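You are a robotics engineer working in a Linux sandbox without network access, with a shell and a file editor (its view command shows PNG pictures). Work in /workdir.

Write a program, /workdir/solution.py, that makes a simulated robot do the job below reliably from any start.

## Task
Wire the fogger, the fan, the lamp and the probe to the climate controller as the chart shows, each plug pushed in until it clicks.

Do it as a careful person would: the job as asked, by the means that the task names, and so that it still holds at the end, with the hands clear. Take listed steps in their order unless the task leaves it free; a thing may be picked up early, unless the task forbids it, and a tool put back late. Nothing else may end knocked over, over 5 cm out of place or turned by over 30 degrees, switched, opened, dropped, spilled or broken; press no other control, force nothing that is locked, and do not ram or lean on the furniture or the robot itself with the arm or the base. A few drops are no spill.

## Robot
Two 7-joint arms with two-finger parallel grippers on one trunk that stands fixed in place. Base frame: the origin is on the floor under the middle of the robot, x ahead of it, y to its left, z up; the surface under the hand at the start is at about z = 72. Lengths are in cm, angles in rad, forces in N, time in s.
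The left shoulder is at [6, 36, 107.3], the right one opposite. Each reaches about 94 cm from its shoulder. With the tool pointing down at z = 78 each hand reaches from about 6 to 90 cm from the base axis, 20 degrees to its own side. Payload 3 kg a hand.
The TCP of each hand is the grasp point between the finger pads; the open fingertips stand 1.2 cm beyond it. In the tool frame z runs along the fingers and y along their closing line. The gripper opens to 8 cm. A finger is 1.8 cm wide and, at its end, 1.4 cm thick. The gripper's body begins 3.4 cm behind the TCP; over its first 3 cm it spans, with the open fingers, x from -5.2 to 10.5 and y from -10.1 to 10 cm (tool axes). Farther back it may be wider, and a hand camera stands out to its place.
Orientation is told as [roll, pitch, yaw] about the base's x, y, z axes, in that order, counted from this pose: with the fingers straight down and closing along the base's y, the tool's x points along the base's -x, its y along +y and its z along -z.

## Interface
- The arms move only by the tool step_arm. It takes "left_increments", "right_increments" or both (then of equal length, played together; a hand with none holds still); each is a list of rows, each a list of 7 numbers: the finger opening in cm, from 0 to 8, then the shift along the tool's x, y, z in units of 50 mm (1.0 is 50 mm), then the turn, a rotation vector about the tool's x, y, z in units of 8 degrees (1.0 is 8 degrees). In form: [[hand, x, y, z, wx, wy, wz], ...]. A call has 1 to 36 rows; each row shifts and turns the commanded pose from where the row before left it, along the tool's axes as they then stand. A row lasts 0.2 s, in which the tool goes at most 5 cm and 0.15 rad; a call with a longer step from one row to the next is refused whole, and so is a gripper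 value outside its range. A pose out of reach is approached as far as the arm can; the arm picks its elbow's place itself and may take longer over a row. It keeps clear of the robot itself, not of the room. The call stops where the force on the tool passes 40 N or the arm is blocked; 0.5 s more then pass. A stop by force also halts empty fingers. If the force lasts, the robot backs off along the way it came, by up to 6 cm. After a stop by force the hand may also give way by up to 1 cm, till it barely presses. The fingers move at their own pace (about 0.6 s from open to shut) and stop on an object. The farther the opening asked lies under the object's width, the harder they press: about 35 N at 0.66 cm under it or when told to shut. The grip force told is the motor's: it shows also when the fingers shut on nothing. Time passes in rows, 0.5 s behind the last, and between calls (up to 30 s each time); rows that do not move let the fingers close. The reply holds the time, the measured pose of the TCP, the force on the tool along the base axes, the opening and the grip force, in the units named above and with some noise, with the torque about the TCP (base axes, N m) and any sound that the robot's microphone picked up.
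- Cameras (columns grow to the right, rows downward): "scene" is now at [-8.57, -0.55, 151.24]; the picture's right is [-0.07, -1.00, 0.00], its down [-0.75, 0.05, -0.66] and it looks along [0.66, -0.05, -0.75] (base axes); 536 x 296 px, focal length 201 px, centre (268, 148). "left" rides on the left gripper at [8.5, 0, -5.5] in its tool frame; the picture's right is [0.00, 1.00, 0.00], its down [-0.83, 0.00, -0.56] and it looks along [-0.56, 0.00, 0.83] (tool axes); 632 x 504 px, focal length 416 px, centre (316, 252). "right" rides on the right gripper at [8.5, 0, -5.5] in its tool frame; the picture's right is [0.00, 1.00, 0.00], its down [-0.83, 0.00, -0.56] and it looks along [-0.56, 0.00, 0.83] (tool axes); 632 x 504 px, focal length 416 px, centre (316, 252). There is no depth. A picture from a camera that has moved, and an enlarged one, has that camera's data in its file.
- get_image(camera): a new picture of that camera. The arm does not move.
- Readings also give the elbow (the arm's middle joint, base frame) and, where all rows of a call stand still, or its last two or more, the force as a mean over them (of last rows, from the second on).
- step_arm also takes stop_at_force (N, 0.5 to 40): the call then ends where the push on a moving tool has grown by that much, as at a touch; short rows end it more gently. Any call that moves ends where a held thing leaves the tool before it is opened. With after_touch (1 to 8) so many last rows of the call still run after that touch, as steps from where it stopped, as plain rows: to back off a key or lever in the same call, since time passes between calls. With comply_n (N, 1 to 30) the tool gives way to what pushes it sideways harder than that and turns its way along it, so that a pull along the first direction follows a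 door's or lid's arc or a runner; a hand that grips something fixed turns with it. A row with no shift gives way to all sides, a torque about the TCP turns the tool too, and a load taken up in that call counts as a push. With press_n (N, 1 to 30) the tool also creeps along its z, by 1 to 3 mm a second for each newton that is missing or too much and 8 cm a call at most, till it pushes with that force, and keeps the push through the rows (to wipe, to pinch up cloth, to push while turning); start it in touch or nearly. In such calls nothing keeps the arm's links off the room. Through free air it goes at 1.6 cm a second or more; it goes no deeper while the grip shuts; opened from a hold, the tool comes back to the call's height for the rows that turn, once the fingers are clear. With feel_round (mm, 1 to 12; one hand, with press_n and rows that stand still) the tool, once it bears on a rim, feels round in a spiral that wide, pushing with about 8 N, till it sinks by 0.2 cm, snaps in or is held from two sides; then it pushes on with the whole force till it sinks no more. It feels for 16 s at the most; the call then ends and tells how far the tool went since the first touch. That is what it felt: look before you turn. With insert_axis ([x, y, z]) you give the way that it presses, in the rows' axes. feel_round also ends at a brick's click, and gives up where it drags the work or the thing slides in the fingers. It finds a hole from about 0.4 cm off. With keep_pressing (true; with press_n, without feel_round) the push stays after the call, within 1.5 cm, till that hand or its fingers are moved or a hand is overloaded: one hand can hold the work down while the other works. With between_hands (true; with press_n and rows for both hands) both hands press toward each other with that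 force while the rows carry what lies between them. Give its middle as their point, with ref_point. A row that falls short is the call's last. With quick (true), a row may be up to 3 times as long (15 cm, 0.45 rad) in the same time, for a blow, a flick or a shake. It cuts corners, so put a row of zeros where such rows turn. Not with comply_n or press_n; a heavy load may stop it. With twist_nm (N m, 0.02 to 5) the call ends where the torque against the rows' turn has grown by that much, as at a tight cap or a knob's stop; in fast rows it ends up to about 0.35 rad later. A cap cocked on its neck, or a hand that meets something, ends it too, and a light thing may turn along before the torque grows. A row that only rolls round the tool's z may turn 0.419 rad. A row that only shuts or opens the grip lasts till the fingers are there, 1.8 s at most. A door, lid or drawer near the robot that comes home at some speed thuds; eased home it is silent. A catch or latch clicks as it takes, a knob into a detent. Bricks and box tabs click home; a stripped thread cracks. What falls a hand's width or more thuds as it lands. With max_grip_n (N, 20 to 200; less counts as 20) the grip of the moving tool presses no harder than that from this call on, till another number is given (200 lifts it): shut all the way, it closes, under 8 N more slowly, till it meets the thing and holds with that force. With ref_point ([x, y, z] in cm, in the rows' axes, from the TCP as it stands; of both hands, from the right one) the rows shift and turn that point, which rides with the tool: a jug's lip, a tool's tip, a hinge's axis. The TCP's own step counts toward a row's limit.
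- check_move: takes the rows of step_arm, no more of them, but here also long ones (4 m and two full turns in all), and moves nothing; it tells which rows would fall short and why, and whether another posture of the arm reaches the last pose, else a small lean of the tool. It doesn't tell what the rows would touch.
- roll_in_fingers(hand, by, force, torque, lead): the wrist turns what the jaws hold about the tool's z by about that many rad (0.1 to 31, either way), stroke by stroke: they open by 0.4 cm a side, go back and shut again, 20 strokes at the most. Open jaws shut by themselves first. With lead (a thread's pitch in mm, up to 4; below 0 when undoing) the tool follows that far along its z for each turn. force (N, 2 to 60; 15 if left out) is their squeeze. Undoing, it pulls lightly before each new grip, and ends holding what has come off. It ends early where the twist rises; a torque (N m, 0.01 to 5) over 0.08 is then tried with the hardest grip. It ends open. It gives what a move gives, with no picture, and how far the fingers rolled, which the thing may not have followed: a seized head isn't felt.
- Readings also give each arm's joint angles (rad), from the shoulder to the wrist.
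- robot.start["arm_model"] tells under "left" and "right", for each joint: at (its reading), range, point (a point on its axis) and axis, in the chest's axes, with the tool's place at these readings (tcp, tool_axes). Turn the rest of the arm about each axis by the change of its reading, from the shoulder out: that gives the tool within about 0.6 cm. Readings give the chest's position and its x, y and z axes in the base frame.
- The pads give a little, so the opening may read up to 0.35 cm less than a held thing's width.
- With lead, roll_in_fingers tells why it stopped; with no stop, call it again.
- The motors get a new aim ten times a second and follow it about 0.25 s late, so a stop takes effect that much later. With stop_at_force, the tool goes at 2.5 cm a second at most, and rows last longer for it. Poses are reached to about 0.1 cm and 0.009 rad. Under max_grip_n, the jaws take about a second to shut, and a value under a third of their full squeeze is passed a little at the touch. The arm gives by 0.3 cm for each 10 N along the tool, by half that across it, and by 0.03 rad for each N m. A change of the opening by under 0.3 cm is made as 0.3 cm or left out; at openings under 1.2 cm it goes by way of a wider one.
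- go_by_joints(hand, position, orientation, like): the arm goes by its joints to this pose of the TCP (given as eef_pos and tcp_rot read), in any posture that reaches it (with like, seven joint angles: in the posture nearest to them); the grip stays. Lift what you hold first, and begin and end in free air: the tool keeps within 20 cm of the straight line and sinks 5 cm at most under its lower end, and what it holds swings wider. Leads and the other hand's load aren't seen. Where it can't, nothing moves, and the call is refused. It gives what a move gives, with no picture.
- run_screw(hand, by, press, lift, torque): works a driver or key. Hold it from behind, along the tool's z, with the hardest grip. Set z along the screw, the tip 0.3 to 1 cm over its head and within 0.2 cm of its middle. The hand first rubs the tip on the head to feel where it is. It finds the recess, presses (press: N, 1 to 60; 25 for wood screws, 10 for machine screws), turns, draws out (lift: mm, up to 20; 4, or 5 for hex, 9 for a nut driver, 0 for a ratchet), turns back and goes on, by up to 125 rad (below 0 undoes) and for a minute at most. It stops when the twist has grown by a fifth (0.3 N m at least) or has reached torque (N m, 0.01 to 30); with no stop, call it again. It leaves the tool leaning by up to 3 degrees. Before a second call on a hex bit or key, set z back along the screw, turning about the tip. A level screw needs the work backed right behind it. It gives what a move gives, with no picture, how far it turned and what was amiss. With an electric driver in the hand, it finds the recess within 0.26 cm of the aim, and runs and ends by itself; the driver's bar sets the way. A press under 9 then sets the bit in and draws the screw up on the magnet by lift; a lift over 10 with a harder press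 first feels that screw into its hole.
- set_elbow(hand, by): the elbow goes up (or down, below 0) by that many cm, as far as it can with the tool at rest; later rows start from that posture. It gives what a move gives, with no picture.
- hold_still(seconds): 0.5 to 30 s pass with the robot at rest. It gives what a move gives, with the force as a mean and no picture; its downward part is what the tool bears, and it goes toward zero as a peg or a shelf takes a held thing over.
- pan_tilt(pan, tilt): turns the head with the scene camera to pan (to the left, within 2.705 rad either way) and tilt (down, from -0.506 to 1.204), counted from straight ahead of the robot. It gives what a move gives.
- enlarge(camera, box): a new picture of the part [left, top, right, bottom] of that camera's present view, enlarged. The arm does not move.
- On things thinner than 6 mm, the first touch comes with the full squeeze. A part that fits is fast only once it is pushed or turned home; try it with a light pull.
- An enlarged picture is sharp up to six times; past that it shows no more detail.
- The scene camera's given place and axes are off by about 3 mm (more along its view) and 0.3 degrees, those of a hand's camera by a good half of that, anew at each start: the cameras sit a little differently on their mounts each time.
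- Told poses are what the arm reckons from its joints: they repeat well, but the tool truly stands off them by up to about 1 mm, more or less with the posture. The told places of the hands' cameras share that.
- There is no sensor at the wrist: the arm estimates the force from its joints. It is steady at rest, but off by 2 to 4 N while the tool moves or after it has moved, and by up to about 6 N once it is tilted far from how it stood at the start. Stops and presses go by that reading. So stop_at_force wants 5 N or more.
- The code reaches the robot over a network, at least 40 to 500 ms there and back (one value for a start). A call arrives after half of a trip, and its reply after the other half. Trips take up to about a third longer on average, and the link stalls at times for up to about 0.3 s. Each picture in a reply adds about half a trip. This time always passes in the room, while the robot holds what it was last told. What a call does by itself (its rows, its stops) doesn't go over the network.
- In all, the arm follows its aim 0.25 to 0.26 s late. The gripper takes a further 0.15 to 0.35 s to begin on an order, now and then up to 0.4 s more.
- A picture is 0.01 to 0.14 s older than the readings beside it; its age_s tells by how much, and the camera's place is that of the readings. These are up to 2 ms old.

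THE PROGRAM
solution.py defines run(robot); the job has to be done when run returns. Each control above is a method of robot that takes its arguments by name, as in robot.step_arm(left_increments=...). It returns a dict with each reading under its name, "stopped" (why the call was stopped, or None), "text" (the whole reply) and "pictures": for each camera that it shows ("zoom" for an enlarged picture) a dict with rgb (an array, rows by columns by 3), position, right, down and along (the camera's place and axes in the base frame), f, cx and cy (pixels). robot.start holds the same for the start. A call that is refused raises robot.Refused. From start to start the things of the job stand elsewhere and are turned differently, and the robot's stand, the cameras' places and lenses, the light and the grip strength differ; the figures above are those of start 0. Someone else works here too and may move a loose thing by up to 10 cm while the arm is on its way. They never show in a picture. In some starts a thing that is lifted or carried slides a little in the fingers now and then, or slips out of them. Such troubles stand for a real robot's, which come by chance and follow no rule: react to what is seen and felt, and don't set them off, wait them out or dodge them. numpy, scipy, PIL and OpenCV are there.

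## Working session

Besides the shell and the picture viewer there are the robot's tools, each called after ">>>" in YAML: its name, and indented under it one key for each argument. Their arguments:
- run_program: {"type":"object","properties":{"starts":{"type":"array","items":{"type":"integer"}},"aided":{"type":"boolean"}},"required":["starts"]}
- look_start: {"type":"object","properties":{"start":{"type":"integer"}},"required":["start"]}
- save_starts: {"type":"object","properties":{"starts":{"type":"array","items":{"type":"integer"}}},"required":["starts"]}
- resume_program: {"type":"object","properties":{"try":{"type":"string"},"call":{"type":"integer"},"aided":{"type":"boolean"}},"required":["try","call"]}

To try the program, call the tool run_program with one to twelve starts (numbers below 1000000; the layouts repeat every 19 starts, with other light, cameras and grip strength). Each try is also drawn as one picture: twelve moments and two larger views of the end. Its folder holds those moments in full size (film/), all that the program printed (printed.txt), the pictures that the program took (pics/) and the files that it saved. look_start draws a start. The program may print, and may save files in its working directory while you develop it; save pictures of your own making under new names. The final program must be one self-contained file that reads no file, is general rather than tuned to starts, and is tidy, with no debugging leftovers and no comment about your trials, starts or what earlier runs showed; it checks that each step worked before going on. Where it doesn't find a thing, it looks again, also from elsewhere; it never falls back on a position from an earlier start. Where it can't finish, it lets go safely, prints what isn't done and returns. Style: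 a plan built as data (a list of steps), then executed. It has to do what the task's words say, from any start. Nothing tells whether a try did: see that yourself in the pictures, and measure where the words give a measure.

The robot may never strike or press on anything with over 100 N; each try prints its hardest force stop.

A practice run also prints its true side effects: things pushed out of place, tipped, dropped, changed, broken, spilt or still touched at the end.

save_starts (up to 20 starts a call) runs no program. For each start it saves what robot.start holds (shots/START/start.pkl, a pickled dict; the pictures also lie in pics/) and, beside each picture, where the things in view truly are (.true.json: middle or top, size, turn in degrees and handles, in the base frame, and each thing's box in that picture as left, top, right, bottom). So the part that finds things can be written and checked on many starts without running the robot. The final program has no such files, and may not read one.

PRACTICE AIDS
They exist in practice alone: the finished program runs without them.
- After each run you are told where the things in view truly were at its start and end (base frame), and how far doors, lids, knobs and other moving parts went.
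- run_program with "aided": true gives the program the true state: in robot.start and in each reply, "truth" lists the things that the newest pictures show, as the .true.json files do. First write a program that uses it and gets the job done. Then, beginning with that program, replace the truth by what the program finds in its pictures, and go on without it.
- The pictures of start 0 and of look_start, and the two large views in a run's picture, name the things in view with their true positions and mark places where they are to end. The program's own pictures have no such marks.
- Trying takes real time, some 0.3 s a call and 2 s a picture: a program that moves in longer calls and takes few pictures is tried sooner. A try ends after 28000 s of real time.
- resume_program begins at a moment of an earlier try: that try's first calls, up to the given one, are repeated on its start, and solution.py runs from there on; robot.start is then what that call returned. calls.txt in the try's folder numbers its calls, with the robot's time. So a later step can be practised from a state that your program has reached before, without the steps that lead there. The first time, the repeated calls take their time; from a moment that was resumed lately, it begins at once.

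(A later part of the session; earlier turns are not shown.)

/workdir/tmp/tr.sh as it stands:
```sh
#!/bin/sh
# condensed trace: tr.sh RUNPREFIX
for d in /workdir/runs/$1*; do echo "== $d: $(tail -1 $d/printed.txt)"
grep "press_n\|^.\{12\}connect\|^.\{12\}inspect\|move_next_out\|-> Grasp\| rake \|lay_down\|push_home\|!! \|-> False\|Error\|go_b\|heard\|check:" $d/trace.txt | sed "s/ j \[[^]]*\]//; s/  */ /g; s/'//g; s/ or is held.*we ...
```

```bash
cd /workdir; tmp/tr.sh 013_start2 150 | head -90
```

```text
== /workdir/runs/013_start2: sim 1100 s, real 1323 s, 922 calls
 10 15.7 move_next_out left {End(colour=blue, hand=left, socket=FOG, mouth=array([0. , 2.5, 4. ]), seated=False): 4, End(colour=red, hand=left, socket
 13 18.1 -> Grasp([-7.75 9.51 1.6 45.02 0 45] open 4.8 straight False cost 7.0)
 22 29.8 lay_down blue/left Plug(blue [-7.6 9.66 0.7] [90.02 0 -0] q1.00)
 31 43.1 move_next_out left {End(colour=blue, hand=left, socket=FOG, mouth=array([0. , 2.5, 4. ]), seated=False): 3, End(colour=red, hand=left, socket
 34 44.6 -> Grasp([-5.24 -2.84 1.98 34.89 0 45] open 5.6 straight False cost 9.2)
 43 55.8 lay_down yellow/left Plug(yellow [-5.07 -2.71 0.7] [89.89 0 0] q1.00)
 52 67.8 move_next_out left {End(colour=blue, hand=left, socket=FOG, mouth=array([0. , 2.5, 4. ]), seated=False): 3, End(colour=red, hand=left, socket
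 54 69.2 rake green/left Plug(green [-2.38 14.41 0.7] [90.18 0 -0] q1.00)
 65 88.6 move_next_out left {End(colour=blue, hand=left, socket=FOG, mouth=array([0. , 2.5, 4. ]), seated=False): 3, End(colour=red, hand=left, socket
 67 90.0 move_next_out right {End(colour=blue, hand=right, socket=fogger, mouth=array([ 0., -40., 4.]), seated=False): 4, End(colour=red, hand=right, 
 71 94.2 -> Grasp([-7.58 -45.13 1.98 -42.35 0 45] open 5.6 straight False cost 9.2)
 80 104.6 lay_down blue/right Plug(blue [-7.42 -45.27 0.7] [-97.35 0 -0] q0.99)
 89 117.3 move_next_out right {End(colour=blue, hand=right, socket=fogger, mouth=array([ 0., -40., 4.]), seated=False): 3, End(colour=red, hand=right,
 91 118.8 rake yellow/right Plug(yellow [-3.33 -63.64 0.7] [-86.52 0 -0] q0.98)
 108 145.7 . go_b r 0 {hand: right} [-17.04 -43.03 36 -89.9 0.19 33.98] F [1.4, 0.5, 1.4] w 0.0 el 52 
 108 145.7 move_next_out right {End(colour=blue, hand=right, socket=fogger, mouth=array([ 0., -40., 4.]), seated=False): 3, End(colour=red, hand=right
 111 147.1 -> Grasp([-7.06 -63.7 1.6 -40.55 0 45] open 5.6 straight False cost 7.7)
 120 158.5 lay_down yellow/right Plug(yellow [-6.9 -63.84 0.7] [-95.55 0 -0] q0.98)
 131 173.0 move_next_out right {End(colour=blue, hand=right, socket=fogger, mouth=array([ 0., -40., 4.]), seated=False): 3, End(colour=red, hand=right
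 133 174.4 connect blue/left
 137 178.7 -> Grasp([-11.09 8.75 1.6 88.31 0 45] open 2.5 straight True cost 0.0)
 154 201.7 . step l 10 {25, fr: 3} [-2.65 2.48 4.91 -0.37 0.29 44.18] F [-2.3, -0.2, -1.3] w 1.33 el 116: [0.72, -0.03, 0.1] heard: snap
 160 210.3 connect blue/right
 164 213.4 -> Grasp([-20.3 -46.25 1.6 -99.44 0 45] open 2.5 straight True cost 0.0)
 182 239.0 . step r 10 {25, fr: 3} [-2.05 -40.04 4.94 1.41 -0.37 44.41] F [-1.3, 0.3, 1.0] w 1.33 el 54: [0.73, -0.01, 0.07] heard: snap
 189 248.3 connect red/left
 193 252.3 -> Grasp([-25.77 17.63 1.6 99.64 0 45] open 2.5 straight True cost 0.0)
 211 276.4 . step l 10 {25, fr: 3} [-2.61 -7.59 4.97 0.85 -0.12 44.18] F [-1.0, -0.6, -0.8] w 1.33 el 110: [0.68, -0.01, 0.09] heard: snap
 217 285.1 connect red/right
 221 288.5 -> Grasp([-15.33 -50.99 1.98 -79.57 0 45] open 2.5 straight True cost 1.5)
 240 315.4 . step r 10 {25, fr: 3} [-1.97 -64.03 5.43 0.26 -0.21 42.91] F [-0.1, 1.1, -1.4] w 1.33 el 27: [0.63, 0.01, 0.09] heard: snap
 250 329.3 . go_b r 0 {hand: right} [-17.06 -42.98 36.03 -89.86 0 33.92] F [-0.1, -0.1, 0.9] w 2.62 el 52 
 250 329.3 connect yellow/left
 254 332.5 -> Grasp([-13.29 -21.83 1.98 98.89 0 45] open 2.5 straight True cost 1.5)
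 266 349.2 !! the left arm was stopped: stopped in row 16 (left hand): the force on the tool passed its limit at 52 N (the readings are from after the
 273 361.1 !! the left arm was stopped: stopped in row 4 (left hand): the force on the tool passed its limit at 55 N (the readings are from after the 
 276 364.6 -> Grasp([-8.29 -4.57 1.98 29.57 0 45] open 2.5 straight True cost 1.5)
 293 385.6 . step l 10 {25, fr: 3} [-2.58 -2.51 5.55 -0.39 0.71 42.8] F [-0.6, -1.2, -2.8] w 1.29 el 109: [0.71, -0.05, 0.15] heard: snap
 300 396.3 . go_b l 0 {hand: left} [-17 -2.03 36.06 89.76 0.14 34.21] F [-0.7, -0.8, -0.9] w 2.62 el 116 
 300 396.3 connect yellow/right
 304 399.8 -> Grasp([-7.75 -58.95 1.98 -49.53 0 45] open 4.8 straight False cost 8.5)
 317 416.4 !! the lead is caught
 328 429.6 -> Grasp([-8.97 -57.04 1.6 -53.9 0 45] open 3.2 straight True cost 1.0)
 346 451.9 . step r 10 {25, fr: 3} [-2.37 -51.72 4.92 -1.73 -15.47 44.46] F [-0.9, 1.0, 1.0] w 1.33 el 53: [0.69, 0.02, 0.08] heard: snap
 353 461.6 connect green/left
 357 465.5 -> Grasp([-3.47 14.42 1.32 91.3 0 0] open 2.5 straight False cost 5.0)
 366 477.2 lay_down green/left Plug(green [-3.47 14.42 0.7] [91.3 0 -0] q0.96)
 378 493.4 -> Grasp([-11 11.68 1.56 123.77 0 20] open 2.5 straight False cost 4.6)
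 387 503.8 lay_down green/left Plug(green [-11 11.68 0.7] [123.77 0 -0] q0.95)
 399 516.8 -> Grasp([-11.89 10.69 1.56 131.04 0 20] open 2.5 straight False cost 4.6)
 408 527.3 lay_down green/left Plug(green [-11.89 10.69 0.7] [131.04 0 -0] q1.00)
 420 540.4 -> Grasp([-12.01 10.98 1.56 131.01 0 20] open 2.5 straight False cost 4.6)
 429 550.8 lay_down green/left Plug(green [-12.01 10.98 0.7] [131.01 0 -0] q0.94)
 441 563.6 -> Grasp([-12.01 10.97 1.56 129.96 0 20] open 2.5 straight False cost 4.6)
 450 574.2 lay_down green/left Plug(green [-12.01 10.97 0.7] [129.96 0 -0] q1.00)
 462 587.0 -> Grasp([-11.94 10.99 1.56 129.42 0 20] open 2.5 straight False cost 4.6)
 471 597.1 lay_down green/left Plug(green [-11.94 10.99 0.7] [129.42 0 0] q1.00)
 483 609.7 -> Grasp([-11.99 10.98 1.56 129.78 0 20] open 2.5 straight False cost 4.6)
 492 620.3 lay_down green/left Plug(green [-11.99 10.98 0.7] [129.78 0 0] q1.00)
 504 633.2 -> Grasp([-12.09 11.02 1.56 129.8 0 20] open 2.5 straight False cost 4.6)
 513 644.0 lay_down green/left Plug(green [-12.09 11.02 0.7] [129.8 0 -0] q1.00)
 523 657.2 . go_b l 0 {hand: left} [-17.01 -2.03 35.94 89.74 0.28 34.09] F [-0.8, -0.6, -1.0] w 2.62 el 116 
 523 657.2 inspect
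 538 668.4 -> Grasp([-12.07 10.9 1.56 130 0 20] open 2.5 straight False cost 4.6)
 547 678.5 lay_down green/left Plug(green [-12.07 10.9 0.7] [130 0 0] q1.00)
 559 691.4 -> Grasp([-12.04 10.97 1.56 129.02 0 20] open 2.5 straight False cost 4.6)
 568 701.6 lay_down green/left Plug(green [-12.04 10.97 0.7] [129.02 0 0] q0.94)
 580 714.6 -> Grasp([-12.05 10.96 1.56 129.87 0 20] open 2.5 straight False cost 4.6)
 589 725.0 lay_down green/left Plug(green [-12.05 10.96 0.7] [129.87 0 -0] q1.00)
 601 737.7 -> Grasp([-11.75 10.64 1.56 129.21 0 20] open 2.5 straight False cost 4.6)
 610 748.6 lay_down green/left Plug(green [-11.75 10.64 0.7] [129.21 0 0] q1.00)
 622 761.0 -> Grasp([-12 11.09 1.56 127.78 0 20] open 2.5 straight False cost 4.6)
 631 771.4 lay_down green/left Plug(green [-12 11.09 0.7] [127.78 0 0] q0.98)
 643 784.0 -> Grasp([-11.91 11.02 1.56 129.05 0 20] open 2.5 straight False cost 4.6)
 652 794.4 lay_down green/left Plug(green [-11.91 11.02 0.7] [129.05 0 -0] q1.00)
 662 807.1 . go_b l 0 {hand: left} [-16.97 -2.02 36 90.02 0.19 33.92] F [-1.4, -0.7, -1.4] w 2.62 el 116 
 665 808.5 -> Grasp([-11.79 10.76 1.56 127.8 0 20] open 2.5 straight False cost 4.6)
 674 818.6 lay_down green/left Plug(green [-11.79 10.76 0.7] [127.8 0 0] q1.00)
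 686 831.2 -> Grasp([-12.05 11.03 1.56 128.05 0 20] open 2.5 straight False cost 4.6)
 695 841.7 lay_down green/left Plug(green [-12.05 11.03 0.7] [128.05 0 0] q0.99)
 714 859.4 -> False
 718 862.0 -> False
 720 863.9 push_home red/right Plug(red [-1.65 -64.12 4.06] [-2.28 6.32 -0.14] q1.00)
 730 879.7 . step r 4 {30} [-2.38 -64.04 5 0.08 -0.08 44.29] F [-29.4, 0.5, 4.5] w 1.29 el 26 
 731 882.1 . step r 8 {30} [-2.4 -64.03 4.89 0.22 -0.15 49.79] F [-32.7, 0.4, 10.8] w 1.33 el 24 
 732 885.7 . step r 12 {30} [-1.83 -64.05 5.35 0.01 0.47 42.17] F [-0.5, -1.3, 1.1] w 1.36 el 26 s are from after the stop); th
 733 887.8 . step r 7 {30} [-1.84 -64.14 5.24 2.78 0.58 43.6] F [-30.8, 1.1, 5.3] w 1.33 el 25 
 734 890.1 . step r 8 {30} [-1.8 -63.98 5.13 -2.26 0.57 44.64] F [-30.3, -0.6, 5.5] w 1.33 el 25 
 735 891.2 -> False
```

```bash
cd /workdir; awk '$1>=250 && $1<=332' runs/013_start2/trace.txt | sed "s/ j \[[^]]*\]//; s/  */ /g; s/'//g" | cut -c1-200 | grep -v "get_image\|enlarge\|plug_at_socket"; python3 tmp/pics.py 013_start2 12 68 134 190 251 262 274 301 314
```

```text
 250 329.3 . go_b r 0 {hand: right} [-17.06 -42.98 36.03 -89.86 0 33.92] F [-0.1, -0.1, 0.9] w 2.62 el 52 
 250 329.3 connect yellow/left
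 250 329.3 try_connecting yellow/left
 250 329.3 survey left (0, 0, 0)
 251 331.0 . step r 5 [-17.02 -59.02 35.97 -89.92 -0.1 33.8] F [1.0, -0.8, 1.2] w 2.62 el 49 
 252 332.5 . step l 4 [-17.06 -2 36.01 90.05 -0.19 33.92] F [-0.5, 0.5, -1.1] w 8.01 el 116 
 253 332.5 -> View
 253 332.5 Plug(green [-3.46 14.43 0.7] [91.85 -0 -0] q1.00) TRUE-est [-0.34 0.08 0] yaw 92.0 tilt 90
 253 332.5 Plug(yellow [-13.43 -20.88 0.7] [98.89 0 0] q0.58) TRUE-est [-0.35 0.33 0.3] yaw 93.0 tilt 88
 253 332.5 best_grasp yellow/left Plug(yellow [-13.43 -20.88 0.7] [98.89 0 0] q0.58)
 254 332.5 -> Grasp([-13.29 -21.83 1.98 98.89 0 45] open 2.5 straight True cost 1.5)
 254 332.5 pick yellow/left Plug(yellow [-13.43 -20.88 0.7] [98.89 0 0] q0.58) Grasp([-13.29 -21.83 1.98 98.89 0 45] open 2.5 straight True cost 1.5)
 256 336.6 . step l 12 [-13.34 -21.72 8.91 98.98 0.2 45.44] F [-1.2, 0.0, -0.4] w 2.52 el 99 
 258 338.5 . step l 4 [-13.38 -21.71 3.83 97.57 0 44.52] F [0.1, -1.2, 0.3] w 2.52 el 99 
 259 340.0 . step l 4 {stop_at_force: 6} [-13.33 -21.47 1.91 98.14 -0.12 44.92] F [-0.8, -0.6, 0.1] w 2.52 el 98 
 260 341.5 . step l 2 [-13.3 -21.51 2 98.17 -0.2 44.92] F [0.4, -1.4, 1.8] w 1.33 el 98 
 261 343.2 . step l 4 [-13.38 -21.47 6.38 98.13 0.16 45.32] F [-1.7, 0.5, -1.5] w 1.33 el 99 
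 261 343.2 measure_held left
 263 343.2 held Plug(yellow [-13.38 -20.43 5.4] [99.39 0.27 0.4] q0.87) rel Plug(yellow [1.03 -0.14 -0.98] [1.26 0.12 0.07] q0.87) TRUE-est [-0.2 0.08 0.1] yaw -137.0 tilt 94
 263 343.2 plug_in yellow/left Plug(yellow [-13.43 -20.88 0.7] [98.89 0 0] q0.58)
 263 343.2 choose_roll yellow/left
 264 343.2 -> 0
 266 349.2 . step l 16 [-7.96 -5.75 6.79 1.86 -0.64 45.61] F [0.1, -4.8, -2.1] w 1.33 el 109 s are from after the stop); the commanded pose is now the measured one
 266 349.2 !! the left arm was stopped: stopped in row 16 (left hand): the force on the tool passed its limit at 52 N (the readings are from after the stop); the commanded pose is now the measured one
 266 349.2 !! the left arm was stopped: stopped in row 16 (left hand): the force on the tool passed its limit at 52 N (the readings are from after the stop); the commanded pose is now the measured one
 266 349.2 recover left
 266 349.2 back_off left
 267 350.3 . step l 2 [-8.85 -6.01 6.72 1.88 -0.68 45.73] F [2.8, -5.6, -3.6] w 1.33 el 109 
 267 350.3 lower left
 268 353.0 . step l 5 {stop_at_force: 6} [-8.87 -5.78 3.05 1.76 -0.12 45.89] F [0.2, -0.6, -1.7] w 1.33 el 108 ommanded pose now lies on the rows line, as far along as the tool got
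 268 353.0 release left
 269 354.5 . step l 2 [-8.85 -5.82 3.05 1.76 -0.12 46.01] F [0.3, -0.7, -1.6] w 2.62 el 108 
 270 356.2 . step l 4 [-8.75 -5.8 8.95 1.75 -0.08 45.89] F [2.2, -0.9, -4.3] w 2.62 el 109 
 272 358.9 . step l 16 [-9.07 -5.58 11.44 16.62 0.66 44.12] F [6.1, -3.4, -9.4] w 2.97 el 109 s are from after the stop); the commanded pose is now the measured one
 272 358.9 escape left
 273 361.1 . step l 8 [-8.77 -5.74 11.96 17.05 1.65 43.91] F [6.3, -3.8, -11.5] w 2.94 el 109 s are from after the stop); the commanded pose is now the measured one
 273 361.1 !! the left arm was stopped: stopped in row 4 (left hand): the force on the tool passed its limit at 55 N (the readings are from after the stop); the commanded pose is now the measured one
 273 361.1 try_connecting yellow/left
 273 361.1 survey left (0, 0, 0)
 274 364.6 . step l 14 [-17.2 -1.82 36.17 89.84 -0.33 33.69] F [0.4, -0.6, -0.8] w 8.01 el 117 
 275 364.6 -> View
 275 364.6 Plug(green [-3.43 14.38 0.7] [92.08 -0 -0] q1.00) TRUE-est [-0.37 0.13 0] yaw 92.0 tilt 90
 275 364.6 Plug(yellow [-7.45 -4.09 0.7] [29.57 -0 0] q1.00) TRUE-est [-0.34 0.08 0] yaw -61.0 tilt 88
 275 364.6 best_grasp yellow/left Plug(yellow [-7.45 -4.09 0.7] [29.57 -0 0] q1.00)
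 276 364.6 -> Grasp([-8.29 -4.57 1.98 29.57 0 45] open 2.5 straight True cost 1.5)
 276 364.6 pick yellow/left Plug(yellow [-7.45 -4.09 0.7] [29.57 -0 0] q1.00) Grasp([-8.29 -4.57 1.98 29.57 0 45] open 2.5 straight True cost 1.5)
 278 368.8 . step l 12 [-8.27 -4.56 8.9 29.36 -0.08 44.81] F [-0.8, -0.3, -0.9] w 2.48 el 107 
 280 370.8 . step l 4 [-8.58 -4.65 3.75 29.56 0.28 44.98] F [-0.4, -0.9, -0.9] w 2.48 el 105 
 281 372.4 . step l 4 {stop_at_force: 6} [-8.59 -4.67 2.06 29.59 -0.08 45.38] F [0.0, -0.3, 0.1] w 2.48 el 104 
 282 374.1 . step l 2 [-8.59 -4.65 2.06 29.59 -0.08 45.32] F [0.0, -0.5, -0.6] w 1.29 el 104 
 283 375.7 . step l 4 [-8.57 -4.7 6.5 29.59 -0.08 45.32] F [-0.1, 0.2, -2.9] w 1.29 el 106 
 283 375.7 measure_held left
 285 375.7 held Plug(yellow [-7.58 -4.44 5.3] [30.63 0 -0.06] q0.82) rel Plug(yellow [0.99 -0.26 -1.21] [1.04 0.09 -0.38] q0.82) TRUE-est [-0.01 0.22 -0.1] yaw -62.0 tilt 89
 285 375.7 plug_in yellow/left Plug(yellow [-7.45 -4.09 0.7] [29.57 -0 0] q1.00)
 285 375.7 choose_roll yellow/left
 286 375.7 -> 0
 288 378.5 . step l 5 [-7.3 -2.22 7.2 -1.02 -0.36 46.18] F [0.0, -0.5, -1.6] w 1.29 el 110 
 290 378.5 fit_ring View [0 -2.5 4]
 290 378.5 -> ([-0.01 -2.75 4.25], 1.00)
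 290 378.5 measure_held left View
 291 378.5 held Plug(yellow [-6.27 -2.48 5.95] [-0.23 -0.29 0.84] q0.83) rel Plug(yellow [1.01 -0.23 -1.27] [0.79 0.09 -0.34] q0.83) TRUE-est [-0.03 0.18 -0.05] yaw 37.0 tilt 90
 292 381.0 . step l 4 [-3.98 -2.49 5.44 -1.01 0.2 46.3] F [-0.5, -0.1, -2.8] w 1.29 el 109 
 293 385.6 . step l 10 {press_n: 25, feel_round: 3} [-2.58 -2.51 5.55 -0.39 0.71 42.8] F [-0.6, -1.2, -2.8] w 1.29 el 109 or is held from two sides; the commanded pose is now the measured one went sin
 293 385.6 let_go yellow/left
 294 386.9 . step l 2 [-2.58 -2.51 5.55 -0.29 0.76 42.92] F [0.1, -0.7, -2.1] w 2.62 el 109 
 295 389.1 . step l 8 [-7.04 -2.48 12.54 -0.39 0.71 42.8] F [0.1, -0.7, -1.3] w 2.62 el 110 
 296 389.1 is_home yellow/left View
 297 389.1 -> Plug(yellow [-1.57 -2.77 4.25] [-0.01 0.39 -0.01] q0.91)
 297 389.1 -> True
 299 394.0 . step l 16 [-17.09 -2.1 36.04 89.94 0.24 34.21] F [-0.6, -0.2, -1.3] w 2.62 el 116 
 300 396.3 . go_b l 0 {hand: left} [-17 -2.03 36.06 89.76 0.14 34.21] F [-0.7, -0.8, -0.9] w 2.62 el 116 
 300 396.3 connect yellow/right
 300 396.3 try_connecting yellow/right
 300 396.3 survey right (0, 0, 0)
 301 398.0 . step l 5 [-17.11 14.02 35.85 90.25 -0.14 33.8] F [-0.8, -0.2, -0.7] w 2.62 el 122 
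 302 399.8 . step r 5 [-17.04 -42.89 36.01 -89.85 0.1 33.86] F [0.5, -1.4, 0.2] w 7.94 el 52 
 303 399.8 -> View
 303 399.8 Plug(yellow [-7.61 -59.11 0.7] [-94.53 0 -0] q0.89) TRUE-est [0.27 0.2 0] yaw -6.0 tilt 90
 303 399.8 Plug(yellow [-7.42 -44.84 0.7] [-97.71 0 -0] q0.35) TRUE-est [0.08 -14.07 0] yaw -6.0 tilt 90
 303 399.8 best_grasp yellow/right Plug(yellow [-7.61 -59.11 0.7] [-94.53 0 -0] q0.89)
 304 399.8 -> Grasp([-7.75 -58.95 1.98 -49.53 0 45] open 4.8 straight False cost 8.5)
 304 399.8 pick yellow/right Plug(yellow [-7.61 -59.11 0.7] [-94.53 0 -0] q0.89) Grasp([-7.75 -58.95 1.98 -49.53 0 45] open 4.8 straight False cost 8.5)
 306 403.8 . step r 11 [-7.75 -59.18 9.09 -49.52 -0.28 45.09] F [0.1, 0.0, 1.5] w 4.76 el 50 
 308 406.0 . step r 5 [-7.72 -58.93 3.7 -49.69 0.28 45.09] F [0.2, 0.5, 1.1] w 4.76 el 51 
 309 407.5 . step r 4 {stop_at_force: 6} [-7.65 -58.91 2.03 -49.68 -0.16 44.81] F [-0.6, 0.5, 1.0] w 4.76 el 51 
 310 409.0 . step r 2 [-7.66 -58.9 2.08 -49.71 -0.08 44.86] F [1.1, 0.3, 3.8] w 1.29 el 51 
 311 410.5 . step r 4 [-7.7 -58.94 6.43 -49.68 -0.16 44.81] F [1.0, 0.8, -0.8] w 1.29 el 50 
 311 410.5 measure_held right
 313 410.5 held Plug(yellow [-7.47 -59.66 5.05] [-48.6 0 0.02] q0.76) rel Plug(yellow [0.7 -0.28 -1.38] [1.09 0.16 0.22] q0.76) TRUE-est [0.23 0.15 -0.05] yaw 32.0 tilt 90
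 313 410.5 plug_in yellow/right Plug(yellow [-7.61 -59.11 0.7] [-94.53 0 -0] q0.89)
 313 410.5 choose_roll yellow/right
 314 410.5 -> -15
 316 414.8 . step r 8 {stop_at_force: 14} [-7.17 -53.1 7.03 -11 -12.36 45.69] F [1.8, -6.7, -1.0] w 1.29 el 51 
 317 416.4 . step r 2 {stop_at_force: 14} [-7.1 -52.97 7.04 -5.33 -13.8 45.85] F [2.6, -7.7, -1.0] w 1.29 el 51 ommanded pose now lies on the rows line, as far along as the tool got
 317 416.4 !! the lead is caught
 317 416.4 !! the lead is caught
 317 416.4 recover right
 317 416.4 back_off right
 318 417.6 . step r 2 [-9.02 -52.97 7.05 -5.83 -13.42 45.46] F [5.7, -7.1, -3.7] w 1.33 el 51 
 318 417.6 lower right
 319 419.6 . step r 6 {stop_at_force: 6} [-8.86 -52.92 5.01 -5.76 -7.14 45.83] F [1.8, -4.3, -0.1] w 1.29 el 50 ommanded pose now lies on the rows line, as far along as the tool got
 319 419.6 release right
 320 421.2 . step r 2 [-9 -52.84 4.97 -5.76 -7.14 45.83] F [1.0, -0.3, 0.5] w 2.62 el 50 
 321 422.5 . step r 3 [-9.08 -52.85 9.02 -5.76 -7.14 45.83] F [0.2, 1.5, 0.7] w 2.62 el 50 
 323 424.2 . step r 4 [-11.06 -50.34 15.71 -26.88 -5.29 43.03] F [0.8, 1.4, 0.2] w 2.62 el 51 
 324 426.6 . step r 8 [-15 -45.43 29.3 -68.93 -1.74 36.98] F [1.3, -1.8, 0.4] w 2.62 el 52 
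 325 428.2 . step r 4 [-16.91 -42.96 35.97 -89.95 -0.14 33.98] F [0.1, -0.5, 0.1] w 2.62 el 52 
 325 428.2 escape right
 325 428.2 try_connecting yellow/right
 325 428.2 survey right (0, 0, 0)
 326 429.6 . step r 1 [-17.06 -43.04 35.97 -89.96 0.09 34.09] F [0.3, -0.6, 1.2] w 7.98 el 52 
 327 429.6 -> View
 327 429.6 Plug(red [-13.11 -32.8 0.7] [82.06 0 0] q0.50) TRUE-est [11.44 25.22 3.2] yaw 0.0 tilt 92
 327 429.6 Plug(red [-13.18 -35.42 0.7] [-85.83 0 0] q0.33) TRUE-est [11.52 27.84 3.2] yaw 0.0 tilt 92
 327 429.6 Plug(yellow [-8.58 -57.91 0.7] [-68.9 -0 -0] q0.95) TRUE-est [0.33 0.19 0] yaw -69.0 tilt 90
 327 429.6 best_grasp yellow/right Plug(yellow [-8.58 -57.91 0.7] [-68.9 -0 -0] q0.95)
 328 429.6 -> Grasp([-8.97 -57.04 1.6 -53.9 0 45] open 3.2 straight True cost 1.0)
 328 429.6 pick yellow/right Plug(yellow [-8.58 -57.91 0.7] [-68.9 -0 -0] q0.95) Grasp([-8.97 -57.04 1.6 -53.9 0 45] open 3.2 straight True cost 1.0)
 330 433.6 . step r 11 [-9 -57.07 8.6 -53.96 -0.2 45.21] F [0.4, 0.4, 2.5] w 3.18 el 52 
 332 435.5 . step r 4 [-8.86 -57.02 3.45 -53.28 0.08 44.69] F [0.3, 0.4, 2.8] w 3.18 el 53 
```

View /workdir/tmp/a.png

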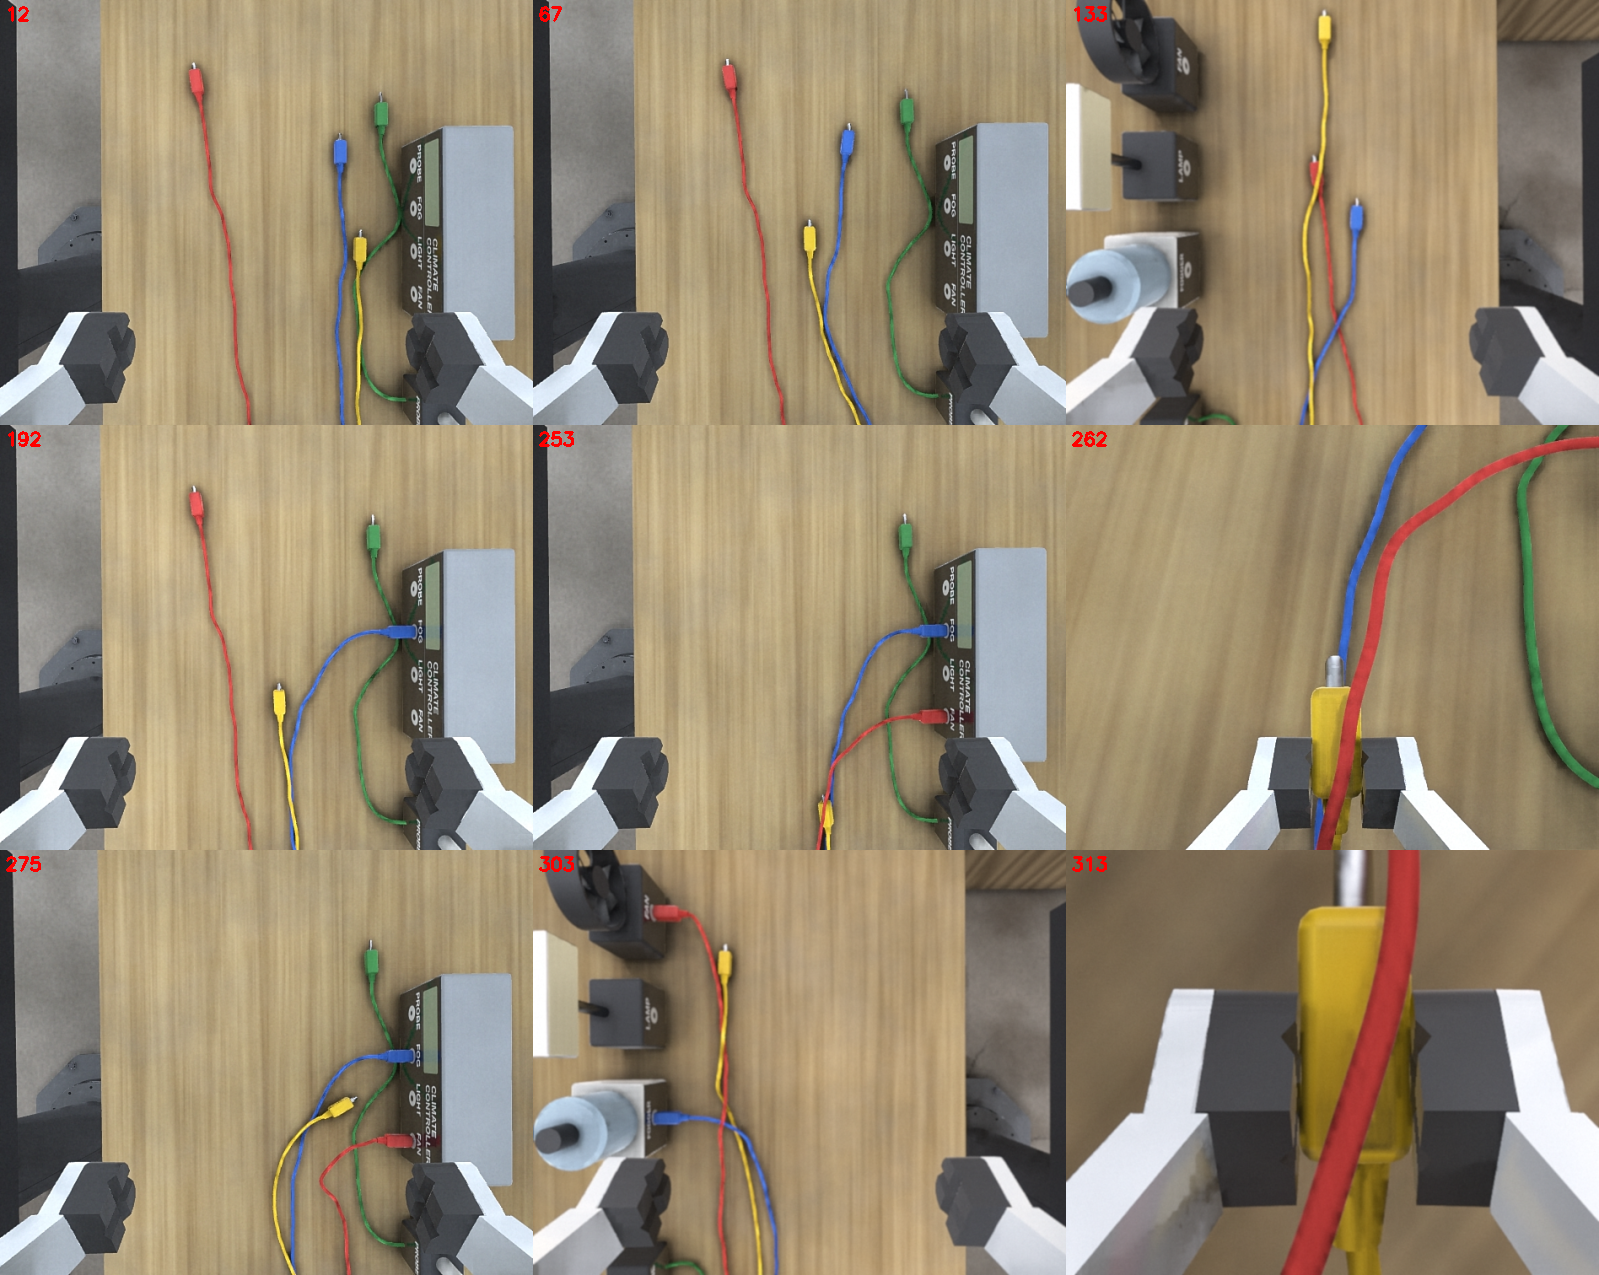

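```bash
cd /workdir; awk '$1>=712 && $1<=722' runs/013_start2/trace.txt | sed "s/ j \[[^]]*\]//; s/  */ /g; s/'//g" | cut -c1-170 | grep -v "get_image\|enlarge\|plug_at_socket"; grep -n "fit_ring" -A1 runs/013_start2/trace.txt | grep -- "->" | cut -c1-80; tmp/tr.sh 013_start14 120 | grep -v "fr: 3.*snap"; tmp/tr.sh 013_start11 120 | grep -v "fr: 3.*snap"; python3 tmp/pics.py 013_start2 714 718 220 222
```

```text
 712 859.4 is_home blue/right View
 713 859.4 -> Plug(blue [-0.96 -40.12 4.06] [0.67 1.29 0.01] q0.76)
 713 859.4 -> True
 713 859.4 is_home red/right View
 714 859.4 -> Plug(red [-1.6 -64.07 4.06] [-2.04 -0.77 0.03] q0.99)
 714 859.4 -> False
 714 859.4 is_home yellow/right View
 715 859.4 -> Plug(yellow [-0.87 -52.08 4.07] [-0.35 -2.15 0] q0.79)
 715 859.4 -> True
 716 862.0 . step r 3 [-13.07 -35.11 30.07 -89.79 0.1 33.98] F [0.9, -0.7, 0.6] w 7.94 el 56 
 717 862.0 is_home red/right View
 718 862.0 -> False
 718 862.0 connect blue/left
 718 862.0 connect blue/right
 718 862.0 connect red/left
 718 862.0 connect red/right
 718 862.0 try_connecting red/right
 718 862.0 survey right (0, 0, 0)
 719 863.9 . step r 3 [-17.05 -43.03 35.92 -90.16 0.14 33.86] F [0.8, 1.0, -1.2] w 7.94 el 52 
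 720 863.9 -> View
 720 863.9 Plug(red [-0.26 -65.54 0.7] [0.96 0 0] q0.67) TRUE-est [-1.05 1.56 3.3] yaw -3.0 tilt 89
 720 863.9 Plug(red [-13.09 -35.31 0.7] [-83.86 0 0] q0.41) TRUE-est [11.43 27.73 3.2] yaw 0.0 tilt 92
 720 863.9 -> Plug(red [-1.65 -64.12 4.06] [-2.28 6.32 -0.14] q1.00)
 720 863.9 push_home red/right Plug(red [-1.65 -64.12 4.06] [-2.28 6.32 -0.14] q1.00)
 722 867.0 . step r 8 [-11.33 -53.52 23.51 -44.94 0 39.19] F [-0.8, 0.2, 0.4] w 2.76 el 50 
223- 151  193.9         -> ([0.01 2.25 4.2], 1.00)
272- 179  231.9         -> ([0.24 -40.12 4.06], 1.00)
321- 208  269.8         -> ([0.08 -7.76 4.14], 1.00)
368- 236  307.2         -> ([0.38 -64.15 4.06], 1.00)
458- 290  378.5         -> ([-0.01 -2.75 4.25], 1.00)
547- 343  444.8         -> ([0.32 -52.13 4.07], 1.00)
== /workdir/runs/013_start14: sim 392 s, real 577 s, 328 calls
 10 16.1 move_next_out left {End(colour=blue, hand=left, socket=FOG, mouth=array([0. , 2.5, 4. ]), seated=False): 4, End
 13 17.5 -> Grasp([-4.8 -2.94 1.6 35.61 0 45] open 5.6 straight False cost 7.7)
 13 17.5 !! there is no clear way for the left hand
 15 19.8 move_next_out left {End(colour=blue, hand=left, socket=FOG, mouth=array([0. , 2.5, 4. ]), seated=False): 4, End
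 18 21.1 -> Grasp([-4.79 -3.32 1.6 35.68 0 45] open 5.6 straight False cost 8.1)
 18 21.1 !! there is no clear way for the left hand
 20 23.4 move_next_out left {End(colour=blue, hand=left, socket=FOG, mouth=array([0. , 2.5, 4. ]), seated=False): 4, End
 23 24.7 -> Grasp([-4.8 -2.89 1.6 25.8 0 45] open 6.4 straight False cost 8.3)
 32 35.0 lay_down yellow/left Plug(yellow [-4.61 -2.79 0.7] [90.8 0 0] q0.99)
 41 45.9 move_next_out left {End(colour=blue, hand=left, socket=FOG, mouth=array([0. , 2.5, 4. ]), seated=False): 4, End
 43 47.2 move_next_out right {End(colour=blue, hand=right, socket=fogger, mouth=array([ 0., -40., 4.]), seated=False): 4
 47 51.4 -> Grasp([-4.98 -53.72 1.6 -29.55 0 45] open 5.6 straight False cost 7.7)
 59 62.8 lay_down yellow/right Plug(yellow [-4.8 -53.82 0.7] [-84.55 0 -0] q0.94)
 70 75.2 move_next_out right {End(colour=blue, hand=right, socket=fogger, mouth=array([ 0., -40., 4.]), seated=False): 4
 72 76.5 connect blue/left
 76 80.9 -> Grasp([-16.03 10.76 1.6 89.75 0 45] open 2.5 straight True cost 0.0)
 94 102.3 . step l 10 {25, fr: 3} [-2.68 1.92 4.95 0.81 15.08 45.15] F [-0.2, 0.7, -0.5] w 1.32 el 106: [0.66, 0.0, 0.06
 101 111.2 connect blue/right
 105 114.2 -> Grasp([-16.61 -45.16 1.98 -89.55 0 45] open 2.5 straight True cost 1.5)
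 125 136.9 . step r 10 {25, fr: 3} [-2.21 -40.26 5.37 -0.27 -1.16 43.44] F [-3.4, 0.1, -0.5] w 1.32 el 48: [0.69, 0.0, 0
 134 146.7 connect red/left
 138 149.7 -> Grasp([-22.47 24.72 1.6 89 0 45] open 2.5 straight True cost 0.0)
 156 185.1 . step l 10 {25, fr: 3} [-3.07 -8.12 4.98 1.35 14.57 46.18] F [-5.7, -1.9, 7.3] w 1.32 el 99 went since the f
 157 186.6 . step l 4 {30} [-2.57 -8.05 4.85 0.74 14.54 45.44] F [-28.1, 2.2, 10.8] w 1.32 el 100 heard: snap
 165 197.1 connect red/right
 169 200.9 -> Grasp([-24.24 -47.7 1.6 -105.16 0 45] open 2.5 straight True cost 0.0)
 191 230.1 . step r 10 {25, fr: 3} [-2.1 -64.04 4.86 -0.45 -15.41 44.38] F [-2.2, -1.4, -2.5] w 1.32 el 41: [0.7, 0.0, 0
 201 241.5 . go_b r 0 {hand: right} [-17.02 -43.02 36.01 -89.92 0.19 33.92] F [-2.6, -0.3, 1.0] w 2.64 el 44 
 201 241.5 connect yellow/left
 205 245.1 -> Grasp([-10.35 3.97 1.6 73.75 0 45] open 3.2 straight True cost 1.0)
 222 264.9 . step l 10 {25, fr: 3} [-2.89 -3.1 5.08 1.06 15.36 44.92] F [0.7, 0.6, -1.9] w 1.32 el 100: [0.61, 0.0, 0.04
 230 275.6 . go_b l 0 {hand: left} [-16.97 -2.01 36.09 90.03 -0.19 34.09] F [2.7, 0.7, 0.1] w 2.64 el 104 
 230 275.6 connect yellow/right
 234 278.8 -> Grasp([-15.64 -57.57 1.6 -96.53 0 45] open 2.5 straight True cost 0.0)
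 255 303.6 . step r 10 {25, fr: 3} [-2.11 -52.34 4.99 0.98 -0.49 44.58] F [-2.9, -0.2, 0.9] w 1.32 el 44: [0.68, -0.03, 
 265 315.2 . go_b r 0 {hand: right} [-17.03 -42.97 36.01 -89.81 -0.24 34.09] F [-2.2, -0.9, -0.3] w 2.64 el 44 
 265 315.2 connect green/left
 269 318.6 -> Grasp([1.2 19.06 1.56 89.51 0 20] open 2.5 straight False cost 4.6)
 278 330.3 lay_down green/left Plug(green [1.2 19.06 0.7] [89.51 0 -0] q1.00)
 290 347.7 -> Grasp([-12.98 14.14 1.6 86.83 0 45] open 2.5 straight True cost 0.0)
 307 373.4 . step l 10 {25, fr: 3} [-3.14 7.03 5.02 -1.19 14.85 42.65] F [0.4, -0.4, -1.1] w 1.32 el 107: [0.59, 0.09, 0
 308 375.2 . step l 6 {30} [-2.7 6.97 4.89 0.5 14.64 44.49] F [-30.7, 0.8, 6.0] w 1.32 el 107 heard: snap
 316 385.5 inspect
== /workdir/runs/013_start11: sim 510 s, real 747 s, 310 calls
 10 19.5 move_next_out left {End(colour=blue, hand=left, socket=FOG, mouth=array([0. , 2.5, 4. ]), seated=False): 4, End
 13 21.5 -> Grasp([-6.44 8.48 1.32 132.68 0 0] open 4.8 straight False cost 8.0)
 22 36.0 lay_down green/left Plug(green [-6.44 8.48 0.7] [87.68 0 0] q0.87)
 31 56.1 move_next_out left {End(colour=blue, hand=left, socket=FOG, mouth=array([0. , 2.5, 4. ]), seated=False): 4, End
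 33 57.8 rake yellow/left Plug(yellow [-2.47 5.2 0.7] [75.11 0 -0] q1.00)
 42 79.0 move_next_out left {End(colour=blue, hand=left, socket=FOG, mouth=array([0. , 2.5, 4. ]), seated=False): 4, End
 45 80.7 -> Grasp([-8.2 5.35 1.6 46.39 0 45] open 4.8 straight False cost 7.0)
 54 94.9 lay_down yellow/left Plug(yellow [-8.05 5.51 0.7] [91.39 0 0] q1.00)
 63 111.1 move_next_out left {End(colour=blue, hand=left, socket=FOG, mouth=array([0. , 2.5, 4. ]), seated=False): 4, En
 65 112.9 move_next_out right {End(colour=blue, hand=right, socket=fogger, mouth=array([ 0., -40., 4.]), seated=False): 
 69 118.6 -> Grasp([-8.32 -53.7 1.6 -58.52 0 45] open 4.0 straight False cost 6.3)
 78 133.1 lay_down yellow/right Plug(yellow [-8.21 -53.88 0.7] [-93.52 0 -0] q0.99)
 87 149.2 move_next_out right {End(colour=blue, hand=right, socket=fogger, mouth=array([ 0., -40., 4.]), seated=False): 
 89 150.9 connect blue/left
 93 155.8 -> Grasp([-15.26 9.93 1.98 97.41 0 45] open 2.5 straight True cost 1.5)
 110 184.5 . step l 10 {25, fr: 3} [-2.27 2.6 5.34 -0.6 0.41 43.89] F [-0.3, 0.3, -1.8] w 1.33 el 119: [0.67, 0.02, 0.06
 116 195.2 connect blue/right
 120 199.1 -> Grasp([-14.47 -46.14 1.6 -95.29 0 45] open 2.5 straight True cost 0.0)
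 140 231.3 . step r 10 {25, fr: 3} [-2.59 -39.7 4.83 1.06 -15.47 43.78] F [-1.1, -0.4, 1.1] w 1.33 el 60: [0.62, 0.06, 0
 147 243.4 connect red/left
 151 247.5 -> Grasp([-12.2 19.59 1.6 73.7 0 45] open 2.5 straight True cost 0.0)
 169 278.1 . step l 10 {25, fr: 3} [-2.33 -7.4 4.95 -0.55 0.73 45.21] F [-1.1, 0.7, -2.0] w 1.33 el 114: [0.63, 0.0, 0.0
 175 288.9 connect red/right
 179 292.6 -> Grasp([-25.29 -52.07 1.6 -77.62 0 45] open 2.5 straight True cost 0.0)
 198 329.4 . step r 10 {25, fr: 3} [-2.68 -63.9 5.02 0.22 -0.28 45.09] F [-0.2, -0.7, 0.1] w 1.33 el 26: [0.68, 0.0, 0.0
 208 348.1 . go_b r 0 {hand: right} [-16.95 -43.02 36.05 -90.03 0 34.09] F [-0.1, 0.4, 1.0] w 2.61 el 56 
 208 348.1 connect yellow/left
 212 351.7 -> Grasp([-25.16 5.38 1.6 116.86 0 45] open 2.5 straight True cost 0.0)
 231 383.2 . step l 10 {25, fr: 3} [-2.29 -2.39 5 -0.77 0.29 44.58] F [-2.0, -1.0, -1.7] w 1.33 el 115: [0.65, -0.02, 0.
 237 393.6 connect yellow/right
 241 397.4 -> Grasp([-19.77 -49.05 1.6 -132.16 0 45] open 2.5 straight True cost 0.0)
 259 429.6 . step r 10 {25, fr: 3} [-2.65 -51.7 4.8 0.32 -15.42 44.69] F [-0.7, -1.7, -1.0] w 1.33 el 53: [0.69, 0.03, 0
 266 441.6 connect green/left
 270 445.4 -> Grasp([-26.37 -4.11 1.6 137.73 0 45] open 2.5 straight True cost 0.0)
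 288 481.0 . step l 10 {25, fr: 3} [-2.67 7.66 5.15 -1.09 0.08 45.44] F [-4.4, -0.9, -0.4] w 1.33 el 117: [0.83, 0.03, 0
 289 482.8 . step l 4 {30} [-2.55 7.65 5.13 -1.02 0.2 45.09] F [-30.7, 3.0, 4.9] w 1.33 el 117 
 290 485.4 . step l 8 {30} [-2.18 7.62 4.89 -0.62 0.07 50.53] F [-32.2, 0.6, 6.6] w 1.33 el 116 heard: snap
 298 499.2 inspect
```

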